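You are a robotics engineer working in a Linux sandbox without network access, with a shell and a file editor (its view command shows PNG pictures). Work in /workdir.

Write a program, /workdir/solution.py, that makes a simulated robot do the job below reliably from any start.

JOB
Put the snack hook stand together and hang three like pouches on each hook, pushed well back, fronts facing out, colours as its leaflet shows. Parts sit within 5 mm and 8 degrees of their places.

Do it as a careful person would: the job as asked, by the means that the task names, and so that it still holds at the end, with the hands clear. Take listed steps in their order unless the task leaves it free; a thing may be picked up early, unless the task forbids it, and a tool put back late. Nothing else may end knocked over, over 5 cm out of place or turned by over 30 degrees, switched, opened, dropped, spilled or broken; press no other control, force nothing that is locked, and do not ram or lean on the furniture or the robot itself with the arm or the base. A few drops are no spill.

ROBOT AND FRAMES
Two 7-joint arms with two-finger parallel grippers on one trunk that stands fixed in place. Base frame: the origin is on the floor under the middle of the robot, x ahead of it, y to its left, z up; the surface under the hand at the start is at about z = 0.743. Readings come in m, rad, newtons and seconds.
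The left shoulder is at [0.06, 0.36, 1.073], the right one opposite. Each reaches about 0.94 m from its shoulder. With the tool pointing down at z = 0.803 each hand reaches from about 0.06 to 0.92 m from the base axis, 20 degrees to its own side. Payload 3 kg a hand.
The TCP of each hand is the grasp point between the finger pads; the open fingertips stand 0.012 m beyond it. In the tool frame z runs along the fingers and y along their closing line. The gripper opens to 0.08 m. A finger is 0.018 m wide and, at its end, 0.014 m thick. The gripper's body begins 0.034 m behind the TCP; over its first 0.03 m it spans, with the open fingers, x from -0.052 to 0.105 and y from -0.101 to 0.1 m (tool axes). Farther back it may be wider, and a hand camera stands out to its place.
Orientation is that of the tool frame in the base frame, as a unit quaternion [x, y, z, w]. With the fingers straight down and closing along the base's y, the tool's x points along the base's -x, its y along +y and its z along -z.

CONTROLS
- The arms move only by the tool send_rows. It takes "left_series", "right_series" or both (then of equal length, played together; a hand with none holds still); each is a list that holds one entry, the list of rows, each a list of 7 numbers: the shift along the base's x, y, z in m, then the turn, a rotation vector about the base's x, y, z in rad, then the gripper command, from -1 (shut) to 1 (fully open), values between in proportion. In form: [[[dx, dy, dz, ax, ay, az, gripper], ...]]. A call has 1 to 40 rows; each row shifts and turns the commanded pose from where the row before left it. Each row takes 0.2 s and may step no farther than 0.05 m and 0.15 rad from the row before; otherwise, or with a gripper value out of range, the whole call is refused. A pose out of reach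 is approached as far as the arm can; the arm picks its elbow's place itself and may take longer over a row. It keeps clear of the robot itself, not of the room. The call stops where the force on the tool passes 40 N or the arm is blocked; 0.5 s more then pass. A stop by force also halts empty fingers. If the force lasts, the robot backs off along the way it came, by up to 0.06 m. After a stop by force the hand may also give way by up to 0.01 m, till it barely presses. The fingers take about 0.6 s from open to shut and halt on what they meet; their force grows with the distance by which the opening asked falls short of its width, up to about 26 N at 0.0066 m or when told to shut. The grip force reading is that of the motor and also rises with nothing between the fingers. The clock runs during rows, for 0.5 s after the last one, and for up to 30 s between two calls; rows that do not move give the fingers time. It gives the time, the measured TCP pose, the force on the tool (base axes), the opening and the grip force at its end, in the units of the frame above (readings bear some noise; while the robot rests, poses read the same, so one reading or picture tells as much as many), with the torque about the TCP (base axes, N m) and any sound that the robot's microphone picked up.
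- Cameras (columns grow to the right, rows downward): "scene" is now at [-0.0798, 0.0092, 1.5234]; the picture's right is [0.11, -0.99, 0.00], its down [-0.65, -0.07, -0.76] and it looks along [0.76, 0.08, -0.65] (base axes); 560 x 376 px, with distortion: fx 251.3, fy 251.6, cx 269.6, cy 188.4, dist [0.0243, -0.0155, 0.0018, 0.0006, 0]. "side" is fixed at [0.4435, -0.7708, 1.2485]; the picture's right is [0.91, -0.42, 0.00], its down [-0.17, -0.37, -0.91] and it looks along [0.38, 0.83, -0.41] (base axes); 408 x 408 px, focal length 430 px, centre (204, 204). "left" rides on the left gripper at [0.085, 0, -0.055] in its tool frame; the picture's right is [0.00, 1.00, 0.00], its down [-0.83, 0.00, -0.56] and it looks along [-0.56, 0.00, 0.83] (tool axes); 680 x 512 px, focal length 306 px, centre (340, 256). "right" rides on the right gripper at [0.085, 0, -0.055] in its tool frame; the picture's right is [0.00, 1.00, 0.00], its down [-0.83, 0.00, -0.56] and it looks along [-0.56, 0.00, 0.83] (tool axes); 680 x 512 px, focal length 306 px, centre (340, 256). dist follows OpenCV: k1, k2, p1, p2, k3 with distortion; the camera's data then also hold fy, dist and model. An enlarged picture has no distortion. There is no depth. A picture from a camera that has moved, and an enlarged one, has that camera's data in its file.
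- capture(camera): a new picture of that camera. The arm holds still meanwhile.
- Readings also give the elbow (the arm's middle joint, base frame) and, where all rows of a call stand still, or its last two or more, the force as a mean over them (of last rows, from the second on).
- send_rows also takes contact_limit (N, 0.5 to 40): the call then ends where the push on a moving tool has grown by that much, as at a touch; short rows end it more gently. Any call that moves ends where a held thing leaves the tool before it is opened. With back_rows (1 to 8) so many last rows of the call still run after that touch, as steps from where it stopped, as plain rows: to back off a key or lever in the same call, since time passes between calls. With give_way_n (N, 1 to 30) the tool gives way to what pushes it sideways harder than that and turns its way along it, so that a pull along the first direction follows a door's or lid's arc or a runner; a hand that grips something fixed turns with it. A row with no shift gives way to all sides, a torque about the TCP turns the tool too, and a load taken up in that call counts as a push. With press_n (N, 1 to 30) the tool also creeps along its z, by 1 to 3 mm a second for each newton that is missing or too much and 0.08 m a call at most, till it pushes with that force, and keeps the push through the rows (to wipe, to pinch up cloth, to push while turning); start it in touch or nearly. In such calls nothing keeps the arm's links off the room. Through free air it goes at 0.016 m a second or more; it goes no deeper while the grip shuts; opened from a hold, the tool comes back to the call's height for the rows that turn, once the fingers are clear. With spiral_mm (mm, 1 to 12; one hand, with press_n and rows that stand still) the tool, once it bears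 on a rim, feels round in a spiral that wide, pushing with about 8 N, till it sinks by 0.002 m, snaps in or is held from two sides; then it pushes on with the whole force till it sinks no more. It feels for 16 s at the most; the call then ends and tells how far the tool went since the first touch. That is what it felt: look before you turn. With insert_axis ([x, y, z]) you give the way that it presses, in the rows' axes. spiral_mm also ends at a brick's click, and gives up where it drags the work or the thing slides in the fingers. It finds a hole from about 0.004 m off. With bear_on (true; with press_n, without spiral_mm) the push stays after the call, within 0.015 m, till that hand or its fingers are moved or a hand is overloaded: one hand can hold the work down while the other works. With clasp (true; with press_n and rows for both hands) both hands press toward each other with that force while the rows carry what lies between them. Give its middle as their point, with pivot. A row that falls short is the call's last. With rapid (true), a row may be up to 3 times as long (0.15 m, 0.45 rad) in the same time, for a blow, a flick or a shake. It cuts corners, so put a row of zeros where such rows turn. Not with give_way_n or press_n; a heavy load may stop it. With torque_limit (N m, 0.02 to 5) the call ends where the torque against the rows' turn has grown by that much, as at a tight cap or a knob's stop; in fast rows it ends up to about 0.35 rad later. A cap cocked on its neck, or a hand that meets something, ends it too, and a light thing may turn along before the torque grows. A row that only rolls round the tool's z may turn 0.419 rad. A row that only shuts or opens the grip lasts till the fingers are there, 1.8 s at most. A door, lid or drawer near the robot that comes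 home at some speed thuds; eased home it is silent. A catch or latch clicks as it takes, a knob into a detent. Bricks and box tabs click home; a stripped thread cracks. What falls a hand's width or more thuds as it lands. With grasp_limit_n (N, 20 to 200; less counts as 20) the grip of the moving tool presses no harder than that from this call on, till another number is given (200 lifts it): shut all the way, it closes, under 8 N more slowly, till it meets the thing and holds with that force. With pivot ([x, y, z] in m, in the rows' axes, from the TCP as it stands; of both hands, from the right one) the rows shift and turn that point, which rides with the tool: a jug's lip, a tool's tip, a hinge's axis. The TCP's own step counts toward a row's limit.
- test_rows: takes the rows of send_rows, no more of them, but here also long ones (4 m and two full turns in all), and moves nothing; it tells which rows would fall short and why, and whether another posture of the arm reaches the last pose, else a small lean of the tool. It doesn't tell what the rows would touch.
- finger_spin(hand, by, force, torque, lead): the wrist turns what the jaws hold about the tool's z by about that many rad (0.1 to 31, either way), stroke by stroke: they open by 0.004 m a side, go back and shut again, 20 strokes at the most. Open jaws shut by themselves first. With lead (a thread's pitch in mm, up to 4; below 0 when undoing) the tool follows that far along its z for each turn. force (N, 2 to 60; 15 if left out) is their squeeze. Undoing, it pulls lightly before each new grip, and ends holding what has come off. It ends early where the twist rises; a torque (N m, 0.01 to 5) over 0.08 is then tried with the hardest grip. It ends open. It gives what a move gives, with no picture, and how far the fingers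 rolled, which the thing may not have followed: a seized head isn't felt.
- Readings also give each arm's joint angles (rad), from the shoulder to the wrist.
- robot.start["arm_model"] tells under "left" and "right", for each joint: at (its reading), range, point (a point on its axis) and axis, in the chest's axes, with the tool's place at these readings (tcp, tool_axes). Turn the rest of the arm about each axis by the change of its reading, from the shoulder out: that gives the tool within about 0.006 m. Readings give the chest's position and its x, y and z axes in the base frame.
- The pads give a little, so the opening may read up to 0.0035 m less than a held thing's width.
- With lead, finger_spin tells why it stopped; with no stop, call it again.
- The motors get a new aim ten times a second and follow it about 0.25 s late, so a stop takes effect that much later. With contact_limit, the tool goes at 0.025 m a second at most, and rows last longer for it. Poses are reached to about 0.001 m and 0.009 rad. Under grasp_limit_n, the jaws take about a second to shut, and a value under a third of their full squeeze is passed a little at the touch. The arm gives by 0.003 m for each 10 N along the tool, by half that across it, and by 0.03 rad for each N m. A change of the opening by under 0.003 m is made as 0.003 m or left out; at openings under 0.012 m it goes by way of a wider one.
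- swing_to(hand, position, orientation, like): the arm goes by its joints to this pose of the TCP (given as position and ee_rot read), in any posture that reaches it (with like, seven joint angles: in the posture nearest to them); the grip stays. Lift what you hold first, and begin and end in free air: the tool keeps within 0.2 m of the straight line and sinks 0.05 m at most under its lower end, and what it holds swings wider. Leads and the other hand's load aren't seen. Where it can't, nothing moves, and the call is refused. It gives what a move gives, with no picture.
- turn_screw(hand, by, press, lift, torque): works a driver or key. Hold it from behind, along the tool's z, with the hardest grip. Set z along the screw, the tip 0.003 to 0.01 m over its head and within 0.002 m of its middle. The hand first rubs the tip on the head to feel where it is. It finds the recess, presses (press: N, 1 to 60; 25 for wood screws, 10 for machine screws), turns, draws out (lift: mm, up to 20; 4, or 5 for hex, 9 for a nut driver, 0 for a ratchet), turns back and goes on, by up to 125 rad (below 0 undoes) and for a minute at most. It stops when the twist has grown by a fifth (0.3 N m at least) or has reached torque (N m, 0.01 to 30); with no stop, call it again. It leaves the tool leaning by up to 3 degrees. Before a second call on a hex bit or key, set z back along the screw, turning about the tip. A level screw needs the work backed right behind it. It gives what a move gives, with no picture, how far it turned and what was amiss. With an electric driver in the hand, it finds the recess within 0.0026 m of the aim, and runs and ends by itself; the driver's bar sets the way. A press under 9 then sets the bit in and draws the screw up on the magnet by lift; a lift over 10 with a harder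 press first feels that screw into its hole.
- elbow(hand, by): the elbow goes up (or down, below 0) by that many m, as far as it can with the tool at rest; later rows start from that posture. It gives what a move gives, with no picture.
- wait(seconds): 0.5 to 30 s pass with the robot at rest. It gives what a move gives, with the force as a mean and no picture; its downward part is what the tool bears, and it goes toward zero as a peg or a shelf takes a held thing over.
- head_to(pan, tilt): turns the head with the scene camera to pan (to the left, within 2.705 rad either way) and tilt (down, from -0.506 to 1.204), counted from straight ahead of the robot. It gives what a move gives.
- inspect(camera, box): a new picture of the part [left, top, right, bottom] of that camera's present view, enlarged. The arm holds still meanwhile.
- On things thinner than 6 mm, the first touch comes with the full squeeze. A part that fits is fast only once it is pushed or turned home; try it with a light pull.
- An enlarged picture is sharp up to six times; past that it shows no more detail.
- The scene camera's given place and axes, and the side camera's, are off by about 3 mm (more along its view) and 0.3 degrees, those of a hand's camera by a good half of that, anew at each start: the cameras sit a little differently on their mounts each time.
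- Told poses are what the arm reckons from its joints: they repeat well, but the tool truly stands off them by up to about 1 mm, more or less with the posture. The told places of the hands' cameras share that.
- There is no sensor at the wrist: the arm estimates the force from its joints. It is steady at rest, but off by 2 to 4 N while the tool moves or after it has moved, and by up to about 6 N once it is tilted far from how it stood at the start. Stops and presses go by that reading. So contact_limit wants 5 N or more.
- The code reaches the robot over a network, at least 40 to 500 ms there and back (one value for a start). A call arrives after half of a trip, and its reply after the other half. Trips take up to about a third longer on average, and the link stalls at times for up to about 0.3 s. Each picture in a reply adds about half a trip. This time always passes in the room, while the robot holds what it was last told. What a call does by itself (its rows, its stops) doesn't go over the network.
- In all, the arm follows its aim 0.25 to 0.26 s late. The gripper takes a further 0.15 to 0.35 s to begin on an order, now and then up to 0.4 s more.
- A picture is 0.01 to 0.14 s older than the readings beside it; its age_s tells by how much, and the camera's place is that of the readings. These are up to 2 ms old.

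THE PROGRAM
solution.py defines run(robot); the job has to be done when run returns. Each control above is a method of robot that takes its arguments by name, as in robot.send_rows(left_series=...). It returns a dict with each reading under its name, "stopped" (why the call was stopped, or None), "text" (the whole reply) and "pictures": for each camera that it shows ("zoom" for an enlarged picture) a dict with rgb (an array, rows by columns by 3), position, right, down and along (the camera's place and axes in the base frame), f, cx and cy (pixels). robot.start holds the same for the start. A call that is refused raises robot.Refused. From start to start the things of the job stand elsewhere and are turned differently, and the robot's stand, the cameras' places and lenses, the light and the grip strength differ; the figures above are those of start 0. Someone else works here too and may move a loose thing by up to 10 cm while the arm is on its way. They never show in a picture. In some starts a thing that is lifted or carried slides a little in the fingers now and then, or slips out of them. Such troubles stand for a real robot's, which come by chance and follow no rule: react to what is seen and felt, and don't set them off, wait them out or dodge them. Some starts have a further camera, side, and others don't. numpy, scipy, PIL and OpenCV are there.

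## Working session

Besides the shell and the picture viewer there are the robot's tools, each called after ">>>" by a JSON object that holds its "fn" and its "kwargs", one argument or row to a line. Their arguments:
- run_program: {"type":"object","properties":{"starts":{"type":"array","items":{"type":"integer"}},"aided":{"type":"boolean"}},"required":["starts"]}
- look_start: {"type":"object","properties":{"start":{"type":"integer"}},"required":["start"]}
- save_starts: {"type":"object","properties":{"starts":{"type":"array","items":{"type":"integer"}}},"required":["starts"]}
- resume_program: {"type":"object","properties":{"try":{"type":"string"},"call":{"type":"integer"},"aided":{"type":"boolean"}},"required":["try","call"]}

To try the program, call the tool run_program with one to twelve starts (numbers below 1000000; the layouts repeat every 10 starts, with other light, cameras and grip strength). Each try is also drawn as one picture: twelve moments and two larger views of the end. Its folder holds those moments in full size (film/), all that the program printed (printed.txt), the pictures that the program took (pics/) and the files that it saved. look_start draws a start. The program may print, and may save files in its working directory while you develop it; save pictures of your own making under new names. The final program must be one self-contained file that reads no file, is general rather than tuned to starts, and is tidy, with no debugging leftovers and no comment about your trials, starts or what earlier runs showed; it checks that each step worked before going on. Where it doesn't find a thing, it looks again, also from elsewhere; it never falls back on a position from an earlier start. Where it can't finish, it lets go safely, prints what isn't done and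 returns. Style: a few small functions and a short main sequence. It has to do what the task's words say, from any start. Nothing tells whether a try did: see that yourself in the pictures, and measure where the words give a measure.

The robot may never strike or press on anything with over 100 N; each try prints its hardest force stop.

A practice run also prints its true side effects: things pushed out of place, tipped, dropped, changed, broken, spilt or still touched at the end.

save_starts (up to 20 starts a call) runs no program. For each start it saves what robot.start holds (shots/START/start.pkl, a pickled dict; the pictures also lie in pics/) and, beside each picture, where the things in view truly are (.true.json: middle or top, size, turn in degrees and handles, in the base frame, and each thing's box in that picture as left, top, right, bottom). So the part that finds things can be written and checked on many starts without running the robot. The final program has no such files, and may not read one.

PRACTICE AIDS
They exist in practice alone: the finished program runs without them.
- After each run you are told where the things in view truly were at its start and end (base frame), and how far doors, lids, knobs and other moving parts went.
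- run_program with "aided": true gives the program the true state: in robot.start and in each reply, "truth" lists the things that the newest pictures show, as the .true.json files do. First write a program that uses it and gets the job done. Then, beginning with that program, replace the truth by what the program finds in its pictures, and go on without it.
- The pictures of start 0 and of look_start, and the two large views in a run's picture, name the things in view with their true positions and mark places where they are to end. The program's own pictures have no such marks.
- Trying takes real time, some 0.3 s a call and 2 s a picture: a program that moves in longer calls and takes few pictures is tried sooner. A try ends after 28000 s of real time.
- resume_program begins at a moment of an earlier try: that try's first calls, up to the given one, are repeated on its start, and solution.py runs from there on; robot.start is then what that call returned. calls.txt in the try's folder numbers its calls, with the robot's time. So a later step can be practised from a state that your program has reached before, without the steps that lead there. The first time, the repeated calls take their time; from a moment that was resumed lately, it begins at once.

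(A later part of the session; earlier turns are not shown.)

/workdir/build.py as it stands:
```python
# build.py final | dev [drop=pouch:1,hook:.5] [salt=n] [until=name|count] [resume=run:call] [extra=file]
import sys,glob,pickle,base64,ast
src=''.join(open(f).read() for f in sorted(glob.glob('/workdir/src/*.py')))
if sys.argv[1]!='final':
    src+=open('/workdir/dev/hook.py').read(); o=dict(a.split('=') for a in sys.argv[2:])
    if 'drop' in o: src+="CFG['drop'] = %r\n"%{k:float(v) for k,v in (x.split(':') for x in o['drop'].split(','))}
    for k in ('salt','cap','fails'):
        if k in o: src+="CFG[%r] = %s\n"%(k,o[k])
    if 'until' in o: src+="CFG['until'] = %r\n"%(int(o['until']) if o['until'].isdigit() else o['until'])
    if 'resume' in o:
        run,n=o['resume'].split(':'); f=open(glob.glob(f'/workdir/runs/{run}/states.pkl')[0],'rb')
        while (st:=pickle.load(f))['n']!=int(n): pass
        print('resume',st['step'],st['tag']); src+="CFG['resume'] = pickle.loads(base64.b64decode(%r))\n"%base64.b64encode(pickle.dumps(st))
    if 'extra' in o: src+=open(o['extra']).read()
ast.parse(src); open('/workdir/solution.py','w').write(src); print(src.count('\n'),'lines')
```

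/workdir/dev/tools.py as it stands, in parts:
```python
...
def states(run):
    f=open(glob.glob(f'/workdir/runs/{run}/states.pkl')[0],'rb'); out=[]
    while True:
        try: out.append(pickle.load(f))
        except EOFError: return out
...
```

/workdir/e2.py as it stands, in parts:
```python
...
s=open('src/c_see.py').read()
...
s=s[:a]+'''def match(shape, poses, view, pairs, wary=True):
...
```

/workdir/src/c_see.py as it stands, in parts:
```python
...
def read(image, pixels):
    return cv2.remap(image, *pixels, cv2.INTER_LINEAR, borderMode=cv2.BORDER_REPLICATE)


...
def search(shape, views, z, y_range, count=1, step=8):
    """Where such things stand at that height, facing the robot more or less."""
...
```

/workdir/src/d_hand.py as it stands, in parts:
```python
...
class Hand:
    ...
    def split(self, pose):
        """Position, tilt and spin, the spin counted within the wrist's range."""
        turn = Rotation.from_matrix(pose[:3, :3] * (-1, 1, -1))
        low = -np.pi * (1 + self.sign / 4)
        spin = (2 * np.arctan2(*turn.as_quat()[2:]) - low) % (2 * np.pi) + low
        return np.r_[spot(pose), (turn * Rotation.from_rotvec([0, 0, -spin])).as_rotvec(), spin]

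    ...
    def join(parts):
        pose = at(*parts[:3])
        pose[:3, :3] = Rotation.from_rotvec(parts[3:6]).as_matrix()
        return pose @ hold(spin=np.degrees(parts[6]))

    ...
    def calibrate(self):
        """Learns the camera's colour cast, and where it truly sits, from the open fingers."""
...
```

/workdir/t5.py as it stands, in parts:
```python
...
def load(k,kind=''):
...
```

View /workdir/v/m147.png

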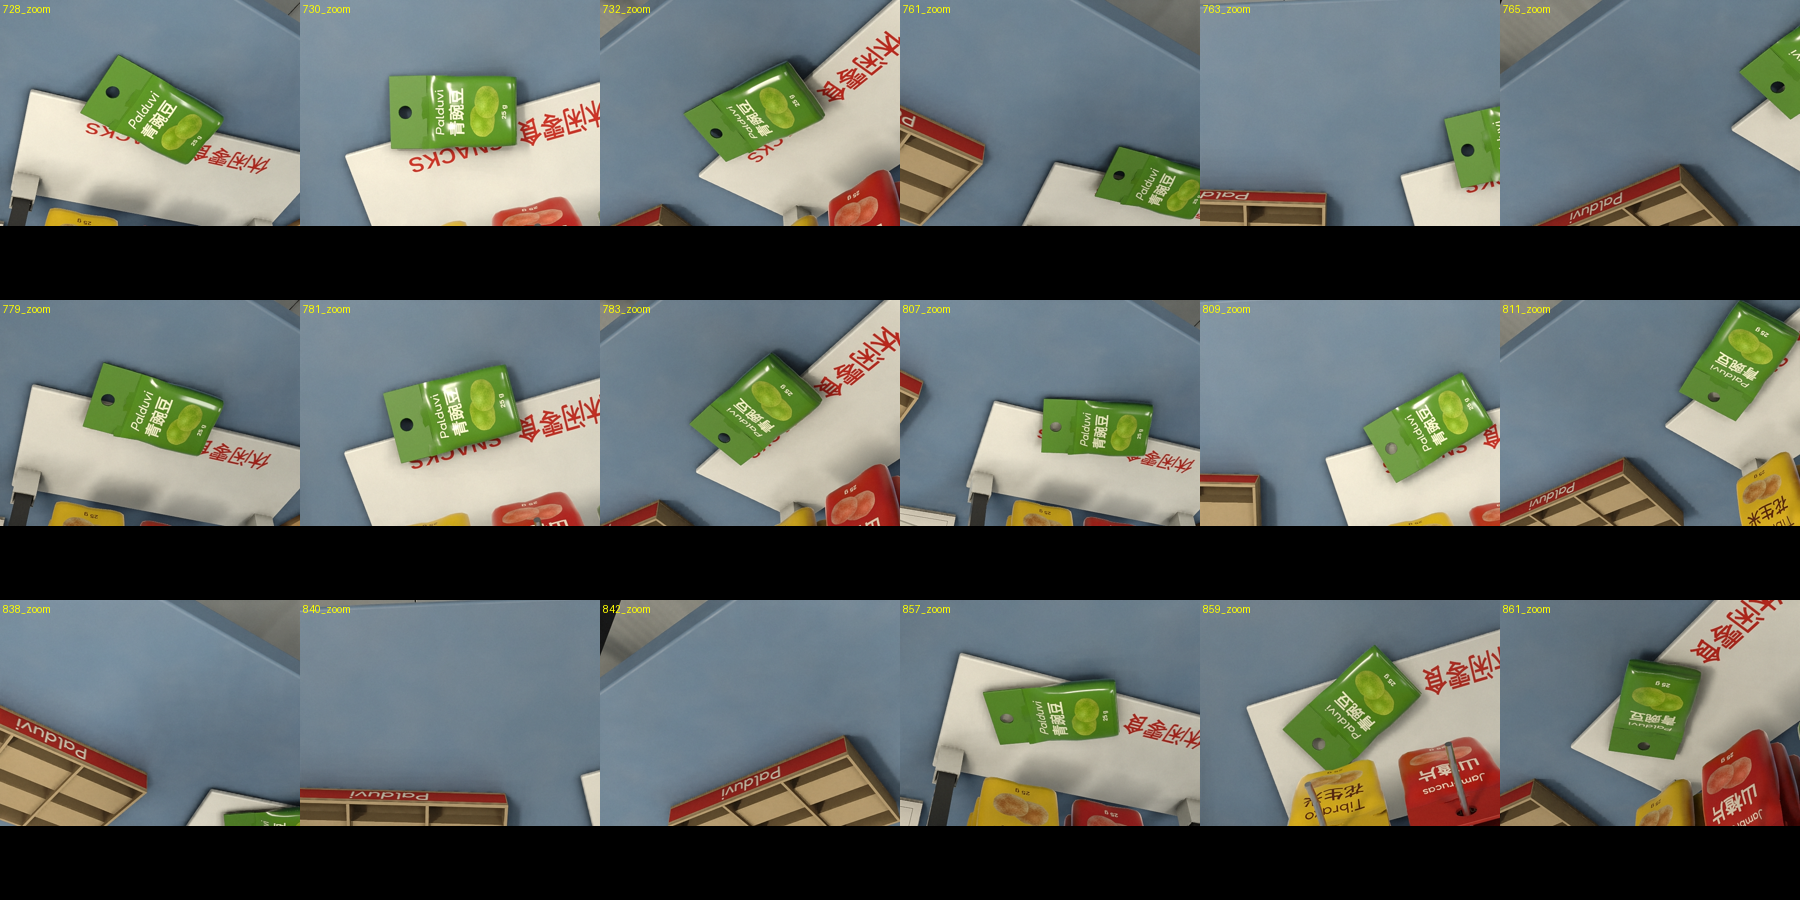

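```bash
cd /workdir && cat src/d_hand.py
```

```text
# ---------------------------------------------------------------- a hand

class Hand:
    def __init__(self, robot, side):
        self.robot, self.side, self.sign = robot, side, 1 if side == "left" else -1
        self.shoulder = np.array([60, 360 * self.sign, 1073])
        self.opening, self.offset, self.white = 80, np.zeros(3), np.ones(3)
        self.load = self.grasp = self.last_grip = self.lens = self.lens_pose = None
        self.note(robot.start)

    def note(self, reply):
        self.pose = at(*1000 * np.array(reply[self.side + "_position"]))
        self.pose[:3, :3] = Rotation.from_quat(reply[self.side + "_ee_rot"]).as_matrix()
        self.width = 1000 * reply[self.side + "_grip_width"]
        self.joints = reply[self.side + "_joint angles"]
        if self.load:
            self.load.pose = self.pose @ inv(self.grasp)
        return reply

    def twisted(self):
        """Whether the forearm has rolled over, or the empty hand's elbow has wandered sideways."""
        return abs(self.joints[4]) > 2.1 or (abs(self.joints[2]) > 0.9 and not self.load)

    def wrist(self, pose):
        behind = carry(pose, [0, 0, -207])
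        across = np.cross(np.cross(pose[:3, 2], self.shoulder - behind), pose[:3, 2])
        return behind + 88 * across / norm(across)

    def slack(self, pose):
        """How much farther than to this pose the arm could stretch."""
        return 719 - norm(self.wrist(pose) - self.shoulder)

    def reaches(self, pose):
        """Whether the arm is long enough, and the wrist can bend and spin that far."""
        (x, y, z), span = self.wrist(pose) - self.shoulder, 719 - self.slack(pose)
        heading = np.arctan2(y, x)
        droop = np.arccos(min(span / 786 + 60.6 / span, 1)) + 0.21 - np.arcsin(z / span)
        bend = np.arctan2(-pose[2, 2], pose[:2, 2] @ (np.cos(heading), np.sin(heading))) - droop
        return span < 713 and bend > -0.35 and abs(np.degrees(self.split(pose)[6] - heading) + 45 * self.sign) < 155

    def bodies(self, poses, opening=None):
        """The hand at each of these poses: as it is, or empty and with that opening."""
        for pose in poses:
            yield Thing(gripper(round(opening or self.width)), pose)
            wrist = self.wrist(pose)
            yield from (Thing(LINK, at(*wrist + part * (self.shoulder - wrist))) for part in (0, 0.15))
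            if self.load and not opening:
                yield Thing(self.load.shape, pose @ inv(self.grasp))

    def split(self, pose):
        """Position, tilt and spin, the spin counted within the wrist's range."""
        turn = Rotation.from_matrix(pose[:3, :3] * (-1, 1, -1))
        low = -np.pi * (1 + self.sign / 4)
        spin = (2 * np.arctan2(*turn.as_quat()[2:]) - low) % (2 * np.pi) + low
        return np.r_[spot(pose), (turn * Rotation.from_rotvec([0, 0, -spin])).as_rotvec(), spin]

    @staticmethod
    def join(parts):
        pose = at(*parts[:3])
        pose[:3, :3] = Rotation.from_rotvec(parts[3:6]).as_matrix()
        return pose @ hold(spin=np.degrees(parts[6]))

    def path(self, corners, step=40, turn=0.145):
        poses, corners = [corners[0]], [self.split(corner) for corner in corners]
        for start, change in zip(corners, np.diff(corners, axis=0)):
            count = int(max(norm(change[:3]) / step, (norm(change[3:6]) + abs(change[6])) / turn)) + 1
            poses += [self.join(start + change * (k + 1) / count) for k in range(count)]
        return poses

    def series(self, poses):
        rows = [[*(spot(b) - spot(a)) / 1000, *turn_between(a, b), self.opening / 40 - 1]
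                for a, b in zip(poses, poses[1:])]
        return {self.side + "_series": [np.array(rows).tolist()]}

    def can_follow(self, corners):
        try:
            reply = self.robot.test_rows(**self.series(self.path([self.pose, *corners], 400, 0.8)))
        except self.robot.Refused:
            return False
        return "fall short" not in reply["text"]

    def send(self, poses, **limits):
        """Goes through the poses and tells whether a touch ended that."""
        for first in range(0, len(poses) - 1, 40):
            reply = self.robot.send_rows(**self.series(poses[first:first + 41]), **limits)
            stopped = self.note(reply)["stopped"]
            if self.load and (self.width < 0.8 or "left the tool" in str(stopped)):
                name, self.load = self.load.shape.name, None
                raise Trouble(f"the {name} slipped out of the fingers")
            if stopped and not limits:
                raise Trouble(stopped)
            if stopped:
                return True
        return False

    def move(self, goal, step=40, **limits):
        return self.send(self.path([self.pose, goal], step), **limits)

    def slide_with(self, right, middle, shift, turn):
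        """Clasps what lies between this hand and the right one, moves its middle and lets go."""
        step = [*shift / 25000, 0, 0, np.radians(turn) / 25, 1]
        rows = [[[0] * 6 + [1]] * 12 + [np.array(step).tolist()] * 25]
        reply = self.robot.send_rows(left_series=rows, right_series=rows, clasp=True, press_n=20,
                                     pivot=((middle - spot(right.pose)) / 1000).tolist())
        for hand in (self, right):
            hand.note(reply)
            hand.trim(at(y=9 * hand.sign) @ hand.pose, 4)
            hand.rise(50, 15)

    def untwist(self, point):
        """Swings the arm into its plain posture, with the tool pointing down at that point."""
        self.note(self.robot.swing_to(hand=self.side, position=(point / 1000).tolist(),
                                      orientation=[0, 1, 0, 0], like=[0, 0, 0, 2, 0, 1, 0]))

    def follow(self, corners):
        for corner in corners:
            if not near(corner, self.pose, 5, 3):
                self.move(corner, 30 if self.load else 45)

    def trim(self, goal, step=15):
        for _ in range(3):
            if not near(self.pose, goal, 0.6, 0.25):
                self.move(goal, step)
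        if not near(self.pose, goal, 3, 2):
            raise Trouble(f"the {self.side} hand fell short")

    def rise(self, height, step=40):
        self.move(at(z=height) @ self.pose, step)

    def feel(self, goal, height=12):
        """Sinks slowly from that height through the goal, and tells whether it touched.
        A very early touch has to be felt twice."""
        for _ in range(2):
            self.trim(at(z=height) @ goal)
            touched = self.move(at(z=-6) @ goal, 1.2, contact_limit=6)
            if spot(self.pose - goal)[2] < 0.6 * height:
                break
        return touched

    def bear_down(self):
        """Presses lightly on what is under the fingertips, and tells whether anything is."""
        reply = self.robot.send_rows(**self.series([self.pose] * 9), press_n=12, insert_axis=[0, 0, -1])
        return self.note(reply)[self.side + "_force"][2] > 6

    def grip(self, opening):
        """Moves the fingers. A soft thing that gives between them can stop the call, which is then repeated."""
        for _ in range(3 if opening != self.opening else 0):
            self.opening = opening
            if not self.note(self.robot.send_rows(**self.series([self.pose] * 4)))["stopped"]:
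                break

    def shut(self, grip):
        self.last_grip = grip
        self.grip(max(grip.width - grip.squeeze, 0))

    def take(self, thing, grip):
        thing.sure = False
        self.shut(grip)
        leeway = 1 + grip.width / 20
        if not (self.opening or grip.width) - leeway < self.width < grip.width + leeway:
            raise Trouble(f"the grasp missed the {thing.shape.name}")
        self.load, self.grasp = thing, inv(thing.pose) @ self.pose

    def release(self, clearance, height):
        width = max(self.width, self.last_grip.width)
        self.load = self.last_grip = None
        self.grip(min(width + clearance, 80))
        self.rise(height, height / 4)

    def calibrate(self):
        """Learns the camera's colour cast, and where it truly sits, from the open fingers."""
        self.grip(80)
        picture = self.robot.capture(camera=self.side)["pictures"][self.side]
        self.lens, self.lens_pose = View(picture), self.pose
        flanks = [(9, side * y, z) for side in (-1, 1) for y, z in ((52, 0), (52, 4), (57, -18), (59, -22))]
        self.white = np.median(read(self.lens.rgb, self.lens.project([self.pose], flanks))[0], axis=0)
        seen = refit(pads(self.width), self.pose, [View(picture, 0, self.white)], (2.5, 2, 2.5, 0, 0, 0))
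        self.offset = spot(inv(seen) @ self.pose)

    def look(self, point=None, radius=0, screens=()):
        """A view, enlarged about the point if one is given."""
        if point is None:
            picture = self.robot.capture(camera=self.side)["pictures"][self.side]
        else:
            lens, point = self.lens, carry(self.lens_pose @ inv(self.pose), point)
            part = radius * lens.focal / ((point - lens.eye) @ lens.axes[:, 2]) / lens.size[1]
            half = lens.size * np.clip(part, 0.1, 0.5)
            middle = np.clip(lens.pixels(point), half, lens.size - half)
            box = [int(edge) for edge in (*(middle - half), *(middle + half))]
            picture = self.robot.inspect(camera=self.side, box=box)["pictures"]["zoom"]
        return View(picture, self.pose[:3, :3] @ self.offset, self.white, [self.screen(), *screens])

    def screen(self):
        boxes = gripper(round(self.width)).boxes[:5] + (0, 0, 0, 2, 1.5, 1.5)
        return Thing(Shape("gripper", None, boxes), self.pose)
```

```bash
cd /workdir && cp solution.py old/solution_052_final.py && grep -n "def regroup" -A32 src/f_job.py; grep -n "def bring_bar_near" -A40 src/f_job.py; grep -n "def hang_pouch" -A22 src/f_job.py; ls -d runs/*start1[0-2]7
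```

```text
376:    def regroup(self):
377-        self.free_fingers()
378-        if self.things and (self.setbacks > 1 or not self.right.load):
379-            self.survey()
380-
381-    def let_go(self):
382-        """Sets what a hand still holds on a free spot."""
383-        self.free_fingers()
384-        for hand, attitude in product(self.hands, ANYHOW):
385-            for place in self.places(hand.load, attitude) if hand.load else ():
386-                tool = place @ hand.grasp
387-                if hand.load and tilt_of(tool) > 115 and self.suits(hand, at(z=5) @ tool, hand.last_grip):
388-                    self.put_down(hand, place)
389-
390-    def clear_hands(self):
391-        self.let_go()
392-        for hand in self.hands:
393-            self.stand_aside(hand)
394-
395-    def building_steps(self):
396-        yield "finding the base", self.get_bearings
397-        yield "reading the leaflet", self.read_leaflet
398-        yield "finding the parts", self.take_stock
399-        yield "drawing the base within reach", self.draw_base_near
400-        yield "the right upright", partial(self.mount_upright, 0)
401-        yield "bringing the cross bar within reach", self.bring_bar_near
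402-        yield "the left upright", partial(self.mount_upright, 1)
403-        yield "the cross bar", self.mount_bar
404-        for index, name in ((2, "right"), (1, "middle"), (0, "left")):
405-            yield f"the {name} hook", partial(self.mount_hook, index)
406-
407-    def left_over(self):
408-        return [thing for thing in self.things if isinstance(thing.shape, Part) and not thing.mounted]
281:    def bring_bar_near(self):
282-        bar, = self.stock(BAR)
283-        if bar.sure and not self.left.load:
284-            self.examine(bar)
285-        self.account_for(bar)
286-        if norm(bar.middle() - self.left.shoulder) > 948 - 10 * self.setbacks:
287-            self.rake_bar(bar)
288-        else:
289-            self.make_ready(bar)
290-
291-    def mount_bar(self):
292-        place = self.base.pose @ BAR_PLACE
293-        watch = lookout(spot(place), 50, 420, 35)
294-        self.mount(*self.stock(BAR), place, watch,
295-                   Thing(POSTS, self.base.pose), 36, (0, -40, 30), 150, (2, 3, 3, 1.5, 0, 0.5))
296-
297-    def mount_hook(self, index):
298-        (bar,), hook = self.stock(BAR), self.stock(HOOK)[index]
299-        place = bar.pose @ at(0, SEATS[index], 8)
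300-        watch = lookout(carry(place, (0, 0, 12)), yaw_of(place) + 30, 340, 33)
301-        self.mount(hook, place, watch, bar, 38, (-30, 0, 25), 75, (1.5, 3, 3, 2, 1, 0))
302-        hook.pose = place @ HOOK_SAG
303-
304-    def thread(self, pouch, hook):
305-        """Brings the held pouch round to the hook's tip and slips its hole over it."""
306-        hand, base, rod = self.right, self.base.pose, hook.pose
307-
308-        def onto(*point):
309-            return at(*carry(rod, point), yaw_of(base)) @ hand.grasp
310-
311-        def look():
312-            return self.both(carry(rod, (-110, -10, 0)), 55, [Thing(pouch.shape, pouch.pose)])
313-
314-        hand.move(onto(-145, -18, 10), 30)
315-        try:
316-            views = look()
317-            rod = refit(TIP, rod, views, (3, 0, 0, 0, 2, 1.5))
318-            views[0].screens.pop()
319-            held = refit(HEADERS[pouch.shape.tint], pouch.pose, views[:1], (0, 7, 7, 8, 0, 0))
320-            hand.grasp = inv(level(held)) @ hand.pose
321-            hand.trim(onto(-120, 0, 7.5))
353:    def hang_pouch(self, pouch):
354-        hook = self.stock(HOOK)[self.colours.index(pouch.shape.tint)]
355-        row = sum(other.mounted for other in self.stock(pouch.shape))
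356-        on_hook = [hanging(hook, depth) for depth in range(POUCH_DEPTHS[row], 105, 12)]
357-        self.account_for(pouch, *on_hook)
358-        if not (pouch.sure and any(near(pouch.pose, pose, 12, 45) for pose in on_hook)):
359-            self.fetch(pouch, self.base.pose @ at(-95, -215, 215), tip_watch(hook))
360-            self.thread(pouch, hook)
361-        self.push_back(pouch, hook, POUCH_DEPTHS[row])
362-
363-    def last_look(self):
364-        middle = carry(self.base.pose, (0, 0, 150))
365-        self.travel(self.left, lookout(middle, yaw_of(self.base.pose), 330, 25))
366-        for shape in POUCHES.values():
367-            front = min(self.stock(shape), key=lambda pouch: spot(pouch.pose)[0])
368-            refit(shape, front.pose, [self.left.look(middle, 120, self.known(front))], (3, 2, 2, 2, 2, 3))
369-
370-    def free_fingers(self):
371-        """Opens the fingers that have shut on nothing or on the wrong thing, and draws them up."""
372-        for hand in self.hands:
373-            if hand.last_grip and not hand.load:
374-                hand.release(10, 35)
375-
runs/038_start107
runs/040_start117
runs/051_start127
```

```bash
cd /workdir && cat > t53.py <<'E'
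import pickle, numpy as np, json
np.set_printoptions(precision=1,suppress=True)
f=open('runs/051_start127/states.pkl','rb'); S=[]
try:
    while 1: S.append(pickle.load(f))
except EOFError: pass
print([(s['n'],s['step']) for s in S][-5:])
st=[s for s in S if s['tag']=='step' and 'pouch' in s['step']][-1]
dz=742-st['table']; print(st['table'],st['step'],st['base'][:3,3])
st['table']+=dz
seen=set()
def up(p):
    if id(p) not in seen: seen.add(id(p)); p[2,3]+=dz
up(st['base']); up(st['top'])
for i,d in st['things']:
    up(d['pose']); up(d['home'])
    if i>=7 and i<10 and not d['mounted']:
        d['sure']=False; d['pose']=d['pose'].copy(); d['pose'][:3,3]=(650,10,800); print(i)
for h in st['hands']: h.pop('pose'); h['opening']=h['width']=80
st['n']=728
pickle.dump(st,open('runs/053_start147/states.pkl','wb'))
E
python t53.py; cat > dev/x147.py <<'E'
_ld=_load
def _load(j,st):
    _ld(j,st)
    for h in j.hands: h.offset=np.zeros(3); h.calibrate()
E
python build.py dev resume=053_start147:728 extra=dev/x147.py
```

```text
[(425, 'pouch 6 red 0'), (459, 'pouch 7 yellow 0'), (500, 'pouch 8 red 0'), (541, 'pouch 9 green 0'), (578, 'last look')]
745.0 pouch 9 green 0 [713.   61.2 745. ]
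7
resume pouch 9 green 0 step
1597 lines
```

>>> {"fn": "resume_program", "kwargs": {
  "try": "053_start147",
  "call": 728,
  "aided": true
}}

```text
start 147: the program ran to its end; ended at 1592 s after 167 calls; force stops 0; side effects: none; picture: runs/054_start147/film.png
truly, at the start (base frame, m): hook stand base middle [0.713, 0.061, 0.761], turned -73.0 degrees; square upright middle [0.71, 0.561, 0.854], turned -83.0 degrees; square upright middle [0.718, 0.502, 0.854], turned -83.0 degrees; cross bar middle [0.926, 0.33, 0.758], turned -92.0 degrees; display hook middle [0.669, 0.372, 0.775], turned -94.0 degrees; pea snack pouch middle [0.716, -0.286, 0.803], turned -91.0 degrees; pea snack pouch middle [0.769, -0.36, 0.803], turned -91.0 degrees; pea snack pouch middle [0.828, -0.216, 0.803], turned -91.0 degrees; display hook middle [0.665, 0.323, 0.775], turned -94.0 degrees; haw sweet pouch middle [0.714, -0.359, 0.803], turned -91.0 degrees; haw sweet pouch middle [0.773, -0.215, 0.803], turned -91.0 degrees; haw sweet pouch middle [0.826, -0.289, 0.803], turned -91.0 degrees; display hook middle [0.662, 0.273, 0.775], turned -94.0 degrees; peanut snack pouch middle [0.718, -0.213, 0.803], turned -91.0 degrees; peanut snack pouch middle [0.771, -0.288, 0.803], turned -91.0 degrees; peanut snack pouch middle [0.824, -0.362, 0.803], turned -91.0 degrees
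truly, at the end (base frame, m): hook stand base middle [0.713, 0.061, 0.761], turned -73.0 degrees; square upright middle [0.719, 0.204, 0.85], turned -73.0 degrees; square upright middle [0.797, -0.055, 0.85], turned 107.0 degrees; cross bar middle [0.755, 0.074, 0.942], turned 107.0 degrees; display hook middle [0.685, 0.136, 0.936], turned -73.0 degrees; pea snack pouch middle [0.711, 0.144, 0.884], turned -73.0 degrees; pea snack pouch middle [0.694, 0.14, 0.882], turned -73.0 degrees; pea snack pouch middle [0.675, 0.133, 0.88], turned -74.0 degrees; display hook middle [0.707, 0.059, 0.936], turned -73.0 degrees; haw sweet pouch middle [0.735, 0.068, 0.884], turned -73.0 degrees; haw sweet pouch middle [0.718, 0.063, 0.882], turned -73.0 degrees; haw sweet pouch middle [0.699, 0.057, 0.88], turned -73.0 degrees; display hook middle [0.73, -0.017, 0.936], turned -73.0 degrees; peanut snack pouch middle [0.758, -0.009, 0.884], turned -68.0 degrees; peanut snack pouch middle [0.74, -0.013, 0.882], turned -72.0 degrees; peanut snack pouch middle [0.717, -0.019, 0.879], turned -74.0 degrees
```

```bash
cd /workdir && sed 's/ J\[.*\]//' runs/054_start147/printed.txt | cut -c1-170 | head -75
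```

```text
FIT 1 calibrate finger pad 0.77 at [ 520.1  514.8 1105.2  179.9    0.  -180. ] d [ 0.3 -2.5 -2.3  0.   0.   0. ] 
FIT 2 calibrate finger pad 0.78 at [ 476.5  117.9 1024.9  145.1    9.9 -179.9] d [-0.1  2.8 -0.4 -0.   0.  -0. ] 
== pouch 9 green 0 #730 0s
  #731 1211s R track_down/look_round/travel n10 p[ 516.2 -153.5 1010.2] F[1.  0.6 0.9] w79.9  
  #733 1214s R track_down/look_round/travel n8 p[ 628.7  -35.9 1076.1] F[ 0.4 -0.7  0.4] w79.9  
  #735 1217s R track_down/look_round/travel n8 p[ 516.    84.  1010.1] F[ 0.9 -0.4  0.9] w79.9  
RANK 3 sightings green pouch 2s 0.69 0.44 0.40 0.35 0.33 at [655.5 -43.9 751.2  24.4  78.9  99.8] errc[ 0.5  0.6 -3.4] tilt 91/92 yaw -75/-75
RANK 4 sightings green pouch 5s 0.70 0.70 0.64 0.63 0.45 at [ 655.4  -43.9  751.2 -153.4  -78.8 -101.9] errc[ 0.3  0.6 -3.1] tilt 92/92 yaw 104/-75
  #737 1231s R examine/look_round/travel n10 p[ 474.6 -120.6 1021.6] F[ 0.2  1.2 -0.4] w79.9  
  #739 1234s R examine/look_round/travel n8 p[ 588.6   -2.6 1089.1] F[ 1.1 -0.3  0. ] w79.9  
  #741 1238s R examine/look_round/travel n8 p[ 476.3  115.4 1021.1] F[ 1.1 -0.6  0.8] w79.9  
RANK 5 sightings green pouch 2s 0.58 0.58 0.31 0.29 0.23 at [ 654.7  -44.5  752.9 -161.5  -77.5  -94.7] errc[ 0.4  0.3 -2.3] tilt 91/92 yaw 103/-75
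RANK 6 sightings green pouch 2s 0.58 0.58 0.51 0.49 0.24 at [ 654.7  -44.5  752.9 -161.5  -77.4  -94.7] errc[ 0.4  0.3 -2.3] tilt 91/92 yaw 103/-75
RANK 7 sightings green pouch 2s 0.58 0.58 0.51 0.49 0.26 at [ 654.7  -44.5  753.  -161.7  -77.5  -94.6] errc[ 0.4  0.3 -2.3] tilt 90/92 yaw 103/-75
  #743 1252s R _plan_shift/plan_shift/stand_aside n1 p[ 476.   115.4 1026.4] F[ 1.1 -0.8  0.7] w79.9  
  #744 1257s R _plan_shift/plan_shift/stand_aside n15 p[ 518.7 -519.7 1101.7] F[0.5 0.6 0.5] w79.9  
  #745 untwist right
Plan #746 21s green pouch left w66 from [644.  -3.  12.] tilt 93 tool 49 -> [ 660. -150.] yaw 0 tilt 0 tool 45
  #747 1270s L make_ready/shift/travel n19 p[ 642.2  -66.3 1026.6] F[-2.2 -2.8 -1.5] w79.9  
  #748 1272s L make_ready/shift/travel n6 p[641.4 -68.8 790.1] F[-1.4 -1.7 -2.3] w79.9  
  #749 1273s L make_ready/shift/trim n1 p[642.4 -67.6 790.1] F[-1.5 -2.  -2.6] w79.9  
  #750 1278s L fetch/make_ready/shift n18 p[654.6 -45.2 767.1] F[-2.8 -2.8  1.6] w79.9  
  #751 1279s L fetch/make_ready/shift n9 p[654.5 -44.4 766.9] F[-2.2 -0.8 -0.3] w79.9 STOP touch 
  #752 1280s L make_ready/shift/rise n1 p[654.6 -44.9 768.1] F[-1.8 -0.5 -2.1] w79.9  
  #753 1282s L shift/take/shut n3 p[654.7 -44.9 768.2] F[-1.9 -0.6 -2.1] w60.1  
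  #754 1284s L make_ready/shift/rise n5 p[655.  -44.7 803.5] F[-1.4 -3.  -2. ] w60.1  
  #755 1285s L shift/put_down/travel n3 p[595.7 -44.5 803.4] F[-0.5 -0.9 -1.9] w60.1  
  #756 1286s L shift/put_down/travel n2 p[593.8 -44.8 861.7] F[-1.7 -2.1 -2.2] w60.1  
  #757 1291s L shift/put_down/travel n19 p[ 645.2 -146.4  876.9] F[-4.2 -1.8 -1.1] w60.1  
  #758 1292s L put_down/feel/trim n1 p[ 645.2 -147.3  875.7] F[-4.6 -0.9 -1.4] w60.1  
  #759 1293s L put_down/feel/trim n1 p[ 645.3 -146.4  876.7] F[-3.2 -2.5 -2.4] w60.1  
  #760 1294s L put_down/feel/trim n1 p[ 645.  -147.2  876.9] F[-3.  -2.7 -1.6] w60.1  
  #761 1302s L shift/put_down/feel n35 p[ 645.4 -147.3  834.4] F[-1.9 -1.9 -1.2] w60.1  
  #762 1304s L shift/put_down/release n3 p[ 645.4 -147.4  834.4] F[-2.  -1.9 -1.3] w79.9  
  #763 1305s L put_down/release/rise n5 p[ 645.5 -146.8  870. ] F[-2.9 -1.9 -0.9] w79.9  
  #764 1307s L examine/look_round/stand_aside n4 p[ 645.2 -147.3 1026.9] F[-2.5 -1.1 -0.3] w79.9  
  #765 1311s L examine/look_round/stand_aside n16 p[ 519.6  520.1 1101.7] F[-0.9 -0.9  0.3] w79.9  
  #766 untwist left
  #767 1315s R examine/look_round/travel n6 p[ 490.2 -267.7 1067.9] F[ 1.  -0.1  0.6] w79.9  
  #769 1318s R examine/look_round/travel n8 p[ 603.9 -151.1 1133.6] F[ 0.7 -1.1  0.2] w79.9  
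  #771 1321s R examine/look_round/travel n8 p[ 491.3  -31.3 1068.4] F[1.  0.  0.8] w79.9  
RANK 8 sightings green pouch 0s 0.00 at [ 660.  -150.   842.    -0.1    0.     0. ] errc[  13. -150.   43.] tilt 0/90 yaw 0/-58 !!OFF
RANK 9 sightings green pouch 2s 0.00 0.00 0.00 0.00 0.00 at [ 660. -150.  756.   -0.   -0. -180.] errc[  13. -150.   43.] tilt 179/90 yaw 179/-58 !!OFF
RANK 10 sightings green pouch 2s 0.00 0.00 0.00 0.00 0.00 at [ 660.  -150.   842.    -0.1    0.     0. ] errc[  13. -150.   43.] tilt 0/90 yaw 0/-58 !!OFF
Trouble with pouch 9 green 0: the green pouch did not stay where it was put
Regroup #772
  #773 1326s L survey/overlook/travel n5 p[ 574.4  329.5 1100.5] F[-0.7  0.6 -0.6] w79.9  
  #774 1328s R survey/overlook/travel n6 p[ 573.7 -230.8 1100.1] F[ 1.2 -0.5  0.9] w79.9  
RANK 11 search base 0s 0.43 0.43 0.23 0.15 0.06 at [711.4  58.9 742.   16.8   0.    0. ] err[-2.1 -1.6  0.  -0.2  0.   0. ] tilt 0
FIT 12 survey base 0.43 at [711.4  58.8 742.   16.8   0.    0. ] d [-0. -0.  0. -0.  0.  0.] err[-2.2 -1.6  0.  -0.2  0.   0. ] tilt 0
  #777 1331s R track_down/look_round/travel n6 p[ 524.5 -280.6 1010.1] F[0.4 1.3 0.2] w79.9  
  #779 1334s R track_down/look_round/travel n8 p[ 637.1 -162.5 1076.5] F[2.2 0.8 0.4] w79.9  
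  #781 1336s R track_down/look_round/travel n8 p[ 524.   -46.  1011.4] F[1.  0.7 0. ] w79.9  
RANK 13 sightings green pouch 2s 0.76 0.49 0.37 0.33 0.32 at [670.6 -36.3 753.9  34.5  77.8  92.9] errc[ 1.   0.3 -1.6] tilt 90/90 yaw -58/-58
RANK 14 sightings green pouch 5s 0.76 0.76 0.62 0.60 0.39 at [670.7 -36.3 753.8  34.3  77.9  92.7] errc[ 1.1  0.3 -1.7] tilt 90/90 yaw -58/-58
  #783 1350s L examine/look_round/stand_aside n5 p[ 519.6  519.3 1102.1] F[-1.4 -1.   0.7] w79.9  
  #784 1353s R examine/look_round/travel n10 p[ 479.4 -118.  1023.9] F[ 1.1 -0.9  0.3] w79.9  
  #786 1355s R examine/look_round/travel n8 p[ 592.2    1.1 1088.5] F[ 1.  -0.3  0.9] w79.9  
  #788 1358s R examine/look_round/travel n8 p[ 478.4  118.3 1023. ] F[0.2 0.  0. ] w79.9  
RANK 15 sightings green pouch 2s 0.65 0.65 0.44 0.35 0.31 at [670.4 -37.3 754.   27.2  76.4  86.4] errc[ 1.4 -0.4 -2.6] tilt 89/90 yaw -59/-58
RANK 16 sightings green pouch 2s 0.65 0.64 0.53 0.53 0.28 at [ 670.4  -37.3  754.1 -151.8  -76.5  -87.3] errc[ 1.4 -0.4 -2.4] tilt 89/90 yaw 120/-58
RANK 17 sightings green pouch 2s 0.65 0.65 0.55 0.53 0.26 at [ 670.4  -37.3  754.1 -151.9  -76.4  -87.2] errc[ 1.4 -0.4 -2.4] tilt 89/90 yaw 120/-58
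  #790 1375s R _plan_shift/plan_shift/stand_aside n15 p[ 520.  -521.1 1102. ] F[ 0.6 -0.1  0.3] w79.9  
Plan #791 12s green pouch right w66 from [648.  -0.  12.] tilt 87 tool 38 -> [ 620. -225.] yaw -89 tilt 96 tool 29
  #792 1382s R make_ready/shift/travel n22 p[ 553.7   47.5 1027.6] F[ 1.3 -0.6  0.3] w79.9  
  #793 1384s R make_ready/shift/travel n6 p[553.1  44.7 788.9] F[1.3 0.2 0.8] w79.9  
  #794 1386s R make_ready/shift/travel n2 p[612.7  46.4 790.1] F[ 1.7 -0.1  0.8] w79.9  
  #795 1386s R make_ready/shift/trim n1 p[612.3  46.1 789. ] F[ 2.2 -0.1  1.3] w79.9  
  #796 1387s R make_ready/shift/trim n1 p[614.2  45.3 789.1] F[2.3 0.3 1. ] w79.9  
  #797 1388s R make_ready/shift/trim n1 p[613.   46.5 790.3] F[1.9 0.2 0.6] w79.9  
  #798 1393s R fetch/make_ready/shift n18 p[627.9  33.8 764.8] F[1.3 0.2 1.6] w79.9 STOP touch 
  #799 1394s R make_ready/shift/rise n1 p[627.   33.5 765.6] F[1.5 0.3 1.5] w79.9  
  #800 1396s R shift/take/shut n3 p[627.2  33.8 766.6] F[ 2.1 -0.3  4. ] w50.2  
  #801 1398s R make_ready/shift/rise n5 p[626.7  33.3 800.3] F[ 1.2 -2.   0.2] w50.5  
  #802 1399s R shift/put_down/travel n3 p[567.5  32.8 800.6] F[ 2.   0.9 -0.9] w50.5  
```

```bash
cd /workdir && cat > t54.py <<'E'
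import glob,re
for f in sorted(glob.glob('runs/*/printed.txt')):
    if int(f[5:8])<28: continue
    L=open(f).read().split('\n')
    for i,l in enumerate(L):
        if l.startswith('Plan') and 'pouch' in l and 'w66' in l:
            ws=[];res='?'
            for m in L[i+1:i+90]:
                if ('take' in m or 'shift/rise' in m or 'put_down/feel ' in m) and (w:=re.search(r' w([\d.]+)',m)) and float(w[1])<79: ws.append(w[1])
                if m.startswith('Trouble'): res=m.split(':')[1][-32:];break
                if m.startswith('Plan') or 'pick' in m: res='ok';break
            print(f[5:8],f.split('start')[1].split('/')[0],l.split('w66')[1].split('->')[0].replace('from','').replace('  ',' '),'->',l.split('->')[1].split(']')[1],' '.join(ws[:3]),res)
E
python t54.py | tail -60
```

```text
037 94  [582. 374.  9.] tilt 96 tool 5  ->  yaw 29 tilt 89 tool 8 53.3 53.3 53.3 ok
037 94  [580. 376.  9.] tilt 96 tool 3  ->  yaw -29 tilt 89 tool 9 53.3 53.3 53.3 ok
037 94  [581. 375.  8.] tilt 95 tool 6  ->  yaw 29 tilt 89 tool 9 53.3 53.3 53.3  yellow pouch would not stand up
037 94  [581. 376.  9.] tilt 96 tool 11  ->  yaw -29 tilt 89 tool 17 53.3 53.3 53.3 ok
037 94  [580. 375.  9.] tilt 96 tool 12  ->  yaw 29 tilt 89 tool 18 53.3 53.3 pouch slipped out of the fingers
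037 94  [574. 385.  9.] tilt 96 tool 3  ->  yaw 29 tilt 89 tool 8 53.3 53.3 53.3 ok
037 94  [579. 377.  9.] tilt 96 tool 3  ->  yaw 59 tilt 89 tool 8 53.3 53.3 53.3 ok
037 94  [579. 376.  9.] tilt 96 tool 51  ->  yaw -119 tilt 0 tool 45 53.3 53.3 53.3 ok
037 97  [ 559. -370.  7.] tilt 91 tool 28  ->  yaw 59 tilt 0 tool 62 53.3 53.3 53.3 ok
037 99  [ 581. -217.  9.] tilt 96 tool 51  ->  yaw -89 tilt 0 tool 45 53.5 53.5 53.5 ok
037 99  [ 563. -345.  6.] tilt 91 tool 46  ->  yaw -59 tilt 0 tool 45 53.2 53.2 53.7 ok
039 102  [599. -13.  8.] tilt 96 tool 3  ->  yaw 0 tilt 96 tool 2 53.5 53.5 53.5 ok
039 102  [ 659. -224.  10.] tilt 95 tool 50  ->  yaw 119 tilt 0 tool 45 53.8 53.8 53.8 ok
040 112  [558. 28.  9.] tilt 97 tool 2  ->  yaw 0 tilt 96 tool 2 53.6 53.6 53.6 ok
040 112  [622. 225.  5.] tilt 94 tool 6  ->  yaw -29 tilt 96 tool 6 53.1 53.1 53.1 ok
040 112  [658. 376.  8.] tilt 98 tool 4  ->  yaw -59 tilt 96 tool 3 53.9 53.9 53.9 ok
040 112  [660. 374.  7.] tilt 96 tool 5  ->  yaw 59 tilt 96 tool 2 53.8 53.8 53.8 ok
040 112  [661. 377.  6.] tilt 95 tool 5  ->  yaw -89 tilt 96 tool 3 53.8 53.8 53.8 ok
040 112  [658. 374.  7.] tilt 96 tool 5  ->  yaw 89 tilt 96 tool 3 53.6 53.8 53.8 the red pouch would not stand up
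040 112  [659. 376.  7.] tilt 96 tool 51  ->  yaw 0 tilt 0 tool 45 53.5 53.5 53.5 ok
040 112  [623. -59. 55.] tilt 0 tool 45  ->  yaw 0 tilt 0 tool 45 53.6 53.5 53.5 ok
040 112  [ 696. -229.  4.] tilt 90 tool 0  ->  yaw -29 tilt 96 tool 5 53.9 53.9 53.9 ok
040 112  [ 660. -224.  6.] tilt 91 tool 46  ->  yaw -29 tilt 0 tool 45 53.8 53.8 53.8 ok
040 114  [559. -37. 10.] tilt 96 tool 34  ->  yaw -59 tilt 0 tool 62 58.7 54.5 54.5 ok
040 114  [528. 189. 10.] tilt 94 tool 7  ->  yaw 29 tilt 96 tool 3 53.8 53.8 53.8 ok
040 114  [578. 379. 10.] tilt 96 tool 3  ->  yaw -59 tilt 96 tool 3 54.0 54.0 54.0 ok
040 114  [582. 375.  8.] tilt 94 tool 6  ->  yaw 59 tilt 96 tool 3 54.4 54.4 54.5 ok
040 114  [578. 377. 10.] tilt 96 tool 33  ->  yaw -89 tilt 0 tool 62 54.2 54.2 54.2 ok
040 114  [554. -82. 10.] tilt 98 tool 4  ->  yaw 59 tilt 96 tool 3 54.5 54.5 54.5 ok
040 114  [578. 378. 10.] tilt 96 tool 52  ->  yaw -119 tilt 0 tool 45 54.0 54.0 54.0 ok
040 115  [580. -93.  9.] tilt 97 tool 52  ->  yaw -150 tilt 0 tool 45 48.6  stopped in row 3 (left hand)
040 115  [582. -94.  8.] tilt 97 tool 12  ->  yaw -89 tilt 96 tool 11 53.4 53.4 pouch slipped out of the fingers
040 115  [586. 67.  9.] tilt 96 tool 5  ->  yaw -89 tilt 96 tool 2 53.0 he grasp missed the yellow pouch
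040 115  [569. 180.  9.] tilt 96 tool 33  ->  yaw -89 tilt 0 tool 62 52.7 the grasp missed the green pouch
040 115  [572. 177.  9.] tilt 95 tool 7  ->  yaw -89 tilt 96 tool 3 49.0  stopped in row 3 (left hand)
040 115  [574. 74. 12.] tilt 93 tool 48  ->  yaw -119 tilt 0 tool 45 53.7  stopped in row 3 (left hand)
040 115  [615. -40.  7.] tilt 94 tool 32  ->  yaw -119 tilt 0 tool 62 53.0  stopped in row 3 (left hand)
040 115  [571. 71.  9.] tilt 96 tool 51  ->  yaw -119 tilt 0 tool 45 53.0 he grasp missed the yellow pouch
040 118  [640. 13. 64.] tilt 0 tool 44  ->  yaw 0 tilt 0 tool 45 53.5 53.5 53.5 ok
040 118  [ 617. -160.  11.] tilt 94 tool 7  ->  yaw -89 tilt 96 tool 3 53.7 53.5 53.7 ok
040 118  [781. 450. 10.] tilt 96 tool 51  ->  yaw -150 tilt 0 tool 45 53.5 53.2 53.2 ok
040 119  [640. 38. 55.] tilt 1 tool 43  ->  yaw -29 tilt 0 tool 45 51.9  the grasp missed the red pouch
040 119  [693. 36. 15.] tilt 89 tool 27  ->  yaw -59 tilt 96 tool 21 53.4 53.4 53.1 ok
040 119  [ 663. -230.  7.] tilt 90 tool 8  ->  yaw -89 tilt 96 tool 3 53.4 53.4 53.4 ok
040 119  [ 659. -224.  10.] tilt 93 tool 30  ->  yaw -59 tilt 0 tool 63 53.4 53.4 53.4 ok
040 119  [ 714. -278.  18.] tilt 81 tool 0  ->  yaw 150 tilt 96 tool 14 53.4 53.4 53.7 ok
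040 119  [ 659. -301.  10.] tilt 94 tool 31  ->  yaw -59 tilt 0 tool 63 53.7 53.7 53.7 ok
040 119  [ 654. -131.  12.] tilt 90 tool 1  ->  yaw 0 tilt 96 tool 6 53.4 53.4 53.4 ok
040 119  [ 658. -222.  9.] tilt 96 tool 51  ->  yaw 119 tilt 0 tool 45 53.1 53.1 53.1 ok
040 119  [ 670. -150.  8.] tilt 88 tool 3  ->  yaw 0 tilt 96 tool 5 53.7 53.7 53.7 ok
040 119  [ 659. -226.  7.] tilt 90 tool 3  ->  yaw -29 tilt 96 tool 5 53.7 53.7 53.7 ok
040 119  [ 660. -224.  9.] tilt 91 tool 46  ->  yaw -29 tilt 0 tool 45 53.1 53.1 53.1 ok
044 115  [581. -93.  9.] tilt 97 tool 52  ->  yaw -150 tilt 0 tool 45 64.3 59.5  stopped in row 2 (left hand)
044 115  [582. -94.  8.] tilt 96 tool 5  ->  yaw -89 tilt 96 tool 3 63.9 58.5  stopped in row 2 (left hand)
044 115  [582. -93.  9.] tilt 97 tool 52  ->  yaw -150 tilt 0 tool 45 64.3 54.1  stopped in row 2 (left hand)
044 115  [583. -93.  9.] tilt 97 tool 52  ->  yaw -150 tilt 0 tool 45 64.3 58.5  stopped in row 2 (left hand)
046 115  [543. -38.  6.] tilt 94 tool 6  ->  yaw -89 tilt 96 tool 3  ?
054 147  [644. -3. 12.] tilt 93 tool 49  ->  yaw 0 tilt 0 tool 45 60.1 60.1 60.1 ch did not stay where it was put
054 147  [648. -0. 12.] tilt 87 tool 38  ->  yaw -89 tilt 96 tool 29 50.2 50.5 50.5 ok
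054 147  [ 618. -235.  6.] tilt 91 tool 28  ->  yaw -59 tilt 0 tool 62 50.8 51.2 51.2 ok
```

```bash
cd /workdir && sed -i 's/<28/<1/' t54.py && python t54.py | grep -E " (59|6[0-9])\.[0-9] (59|6[0-9])\.[0-9] " | head -20; grep -h "^Plan.*pouch.* w2 " runs/*/printed.txt | wc -l; python t54.py | wc -l; sed -n 76,120p runs/054_start147/printed.txt | grep -v "^  #" | cut -c1-170; ls t4[1-9].py t3*.py | xargs grep -l "plan_shift"
```

```text
044 115  [581. -93.  9.] tilt 97 tool 52  ->  yaw -150 tilt 0 tool 45 64.3 59.5  stopped in row 2 (left hand)
054 147  [644. -3. 12.] tilt 93 tool 49  ->  yaw 0 tilt 0 tool 45 60.1 60.1 60.1 ch did not stay where it was put
21
104
RANK 18 sightings green pouch 1s 0.61 0.61 0.26 0.25 0.25 at [ 614.7 -278.2  746.5   64.3   88.4  158.8] errc[ 0.1 -0.4 -2.4] tilt 91/91 yaw -94/-94
RANK 19 sightings green pouch 2s 0.61 0.61 0.52 0.52 0.29 at [ 614.7 -278.2  746.5   64.2   88.4  158.6] errc[ 0.1 -0.4 -2.4] tilt 91/91 yaw -94/-94
RANK 20 sightings green pouch 2s 0.61 0.61 0.53 0.52 0.29 at [ 614.8 -278.2  746.5   64.3   88.5  158.8] errc[ 0.1 -0.4 -2.5] tilt 91/91 yaw -94/-94
Plan #823 13s green pouch right w66 from [ 618. -235.    6.] tilt 91 tool 28 -> [ 620. -225.] yaw -59 tilt 0 tool 62
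RANK 21 sightings green pouch 1s 0.42 0.42 0.28 0.25 0.21 at [ 618.3 -223.9  841.2  -60.4    2.     0.6] err[ 0.5 -1.  -0.8 -1.4  2.   0.6] tilt 0
t44.py
t48.py
```

```bash
cd /workdir && cat t48.py; echo ----; cat t44.py | head -50; echo ----; cat dev/tools.py | head -40; grep -n "def tiptoe" -A8 src/*.py; grep -n "def hold" -A8 src/a_head.py; nproc
```

```text
exec(open('/workdir/dev/tools.py').read())
st=[s for s in states('040_start116') if s['tag']=='plan' and 400<s['n']<430][0]; j=job_of(st); t=j.things[st['thing']]; j.stand_aside=lambda h:None; j.setbacks=2
h,p,g,pl=j.plan_shift(t); tool=p@g.pose; print(h.side,six(tool),carry(pl,t.shape.pivot))
t.sure=False; tool[:3,3]=709.7,71.4,774; h.load,h.grasp,h.width=t,inv(p)@tool,11
def hits(p,gap): return {(b.shape.name,o.shape.name) for b in h.bodies([p]) for o in j.known() if b.meets(o,gap)}
for back in (0,20,40,60): print(back,[hits(at(-back,0,35+z)@tool,3*(z>0)) or '' for z in range(0,250,25)])
print(j.door(h,at(z=35)@tool) is None)
----
exec(open('t13.py').read())
for n in (2,10):
  for body in ((0, 0, -70, 21, 102, 36),(0, 0, -80, 21, 102, 46)):
    for o in range(0,90): gripper(o).boxes[4]=body
    j,t,lean=world(n%10,'pouch',np.random.default_rng(n)); j.stand_aside=lambda h:None
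    try: h,p,g,pl=j.plan_shift(t); print(n,body,g.width,tilt_of(p@g.pose))
    except Trouble as e: print(n,body,e,sum(x.mounted for x in j.things))
----
import os; os.environ["OMP_NUM_THREADS"]=os.environ["OPENBLAS_NUM_THREADS"]="1"
import sys,json,pickle,glob,time,cv2; cv2.setNumThreads(1)
exec(''.join(open(f).read() for f in sorted(glob.glob('/workdir/src/*.py'))))
np.set_printoptions(precision=2,suppress=True,linewidth=170)
def loadpic(f):
    p=json.load(open(f+'.json')); p['rgb']=cv2.imread(f+'.png')[:,:,::-1].copy(); return p
def toolpose(d,h):
    T=np.eye(4); T[:3,:3]=Rotation.from_quat(d[h+'_ee_rot']).as_matrix(); T[:3,3]=1000*np.array(d[h+'_position']); return T
def six(T): return np.r_[spot(T),Rotation.from_matrix(T[:3,:3]).as_euler('ZYX',degrees=True)]
def draw(view,items,scale=1,crop=None):
    im=np.clip(view.rgb*160,0,255).astype(np.uint8)[:,:,::-1].copy()
    im=cv2.resize(im,None,fx=scale,fy=scale,interpolation=cv2.INTER_CUBIC); U=[]
    for shape,pose,col in items:
        p=shape.outline(0.01,1500,carry(inv(pose),view.eye))[0]; P=carry(pose,p); P=P[view.shows(P)]
        u=view.pixels(P)*scale; U.append(u)
        for x,y in u.astype(int): im[y,x]=col
    if crop:
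        U=np.vstack(U)
        if len(U):
            c=(U.min(0)+U.max(0))/2; r=max((U.max(0)-U.min(0))/crop)*1.15/2*np.array(crop)
            a=np.maximum(c-r,0).astype(int); b=(c+r).astype(int); im=im[a[1]:b[1]+1,a[0]:b[0]+1]
        k=min(crop[0]/im.shape[1],crop[1]/im.shape[0]); im=cv2.resize(im,None,fx=k,fy=k,interpolation=cv2.INTER_AREA)
        o=np.zeros((crop[1],crop[0],3),np.uint8); o[:im.shape[0],:im.shape[1]]=im[:crop[1],:crop[0]]; im=o
    return im
def sheet(ims,cols,out='/workdir/v/a.png'):
    ims=list(ims); ims+=[ims[0]*0]*(-len(ims)%cols)
    cv2.imwrite(out,np.vstack([np.hstack(ims[i:i+cols]) for i in range(0,len(ims),cols)]))
def records(run):
    run=glob.glob(f'/workdir/runs/{run}')[0]; f=open(glob.glob(run+'/**/fits.pkl',recursive=True)[0],'rb'); out=[]
    while True:
        try: r=pickle.load(f); r['run']=run; r['id']=len(out)+1; out.append(r)
        except EOFError: return out
_IDX={};_NS={}
_key=lambda m:(*np.round(m['position'],4),round(m['f'],1),round(m['cx'],1),m.get('age_s'))
def mkview(run,v):
    if run not in _IDX:
        _IDX[run]={}; _NS[run]={}
        for g in sorted(glob.glob(run+'/pics/*.json'),key=lambda g:int(g.split('/')[-1].split('_')[0])):
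            if 'true' not in g: _IDX[run].setdefault(_key(json.load(open(g))),[]).append(g[:-5]+'.png')
        for r in records(run.split('/')[-1]):
src/a_head.py:37:def tiptoe(x, y, z, lean, spin=0):
src/a_head.py-38-    """A tool whose fingertips stand at that height."""
src/a_head.py-39-    return hold(x, y, z + 12 * np.cos(np.radians(lean)) + 9 * abs(np.sin(np.radians(lean))), lean, spin=spin)
src/a_head.py-40-
src/a_head.py-41-
src/a_head.py-42-def lookout(point, heading, distance, lean):
src/a_head.py-43-    """The tool pose whose camera faces the point from that distance."""
src/a_head.py-44-    return at(*point, yaw=heading) @ hold(lean=lean) @ at(0.562 * distance - 85, 0, 55 - 0.827 * distance)
src/a_head.py-45-
31:def hold(x=0.0, y=0.0, z=0.0, lean=0.0, tip=0.0, spin=0.0):
32-    """A tool pointing down. Lean brings its wrist toward the robot, tip to the right;
33-    spin swings its camera from the robot's side round to the right."""
34-    return at(x, y, z, pitch=-lean, roll=tip) @ at(yaw=spin, pitch=180)
35-
36-
37-def tiptoe(x, y, z, lean, spin=0):
38-    """A tool whose fingertips stand at that height."""
39-    return hold(x, y, z + 12 * np.cos(np.radians(lean)) + 9 * abs(np.sin(np.radians(lean))), lean, spin=spin)
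2
```

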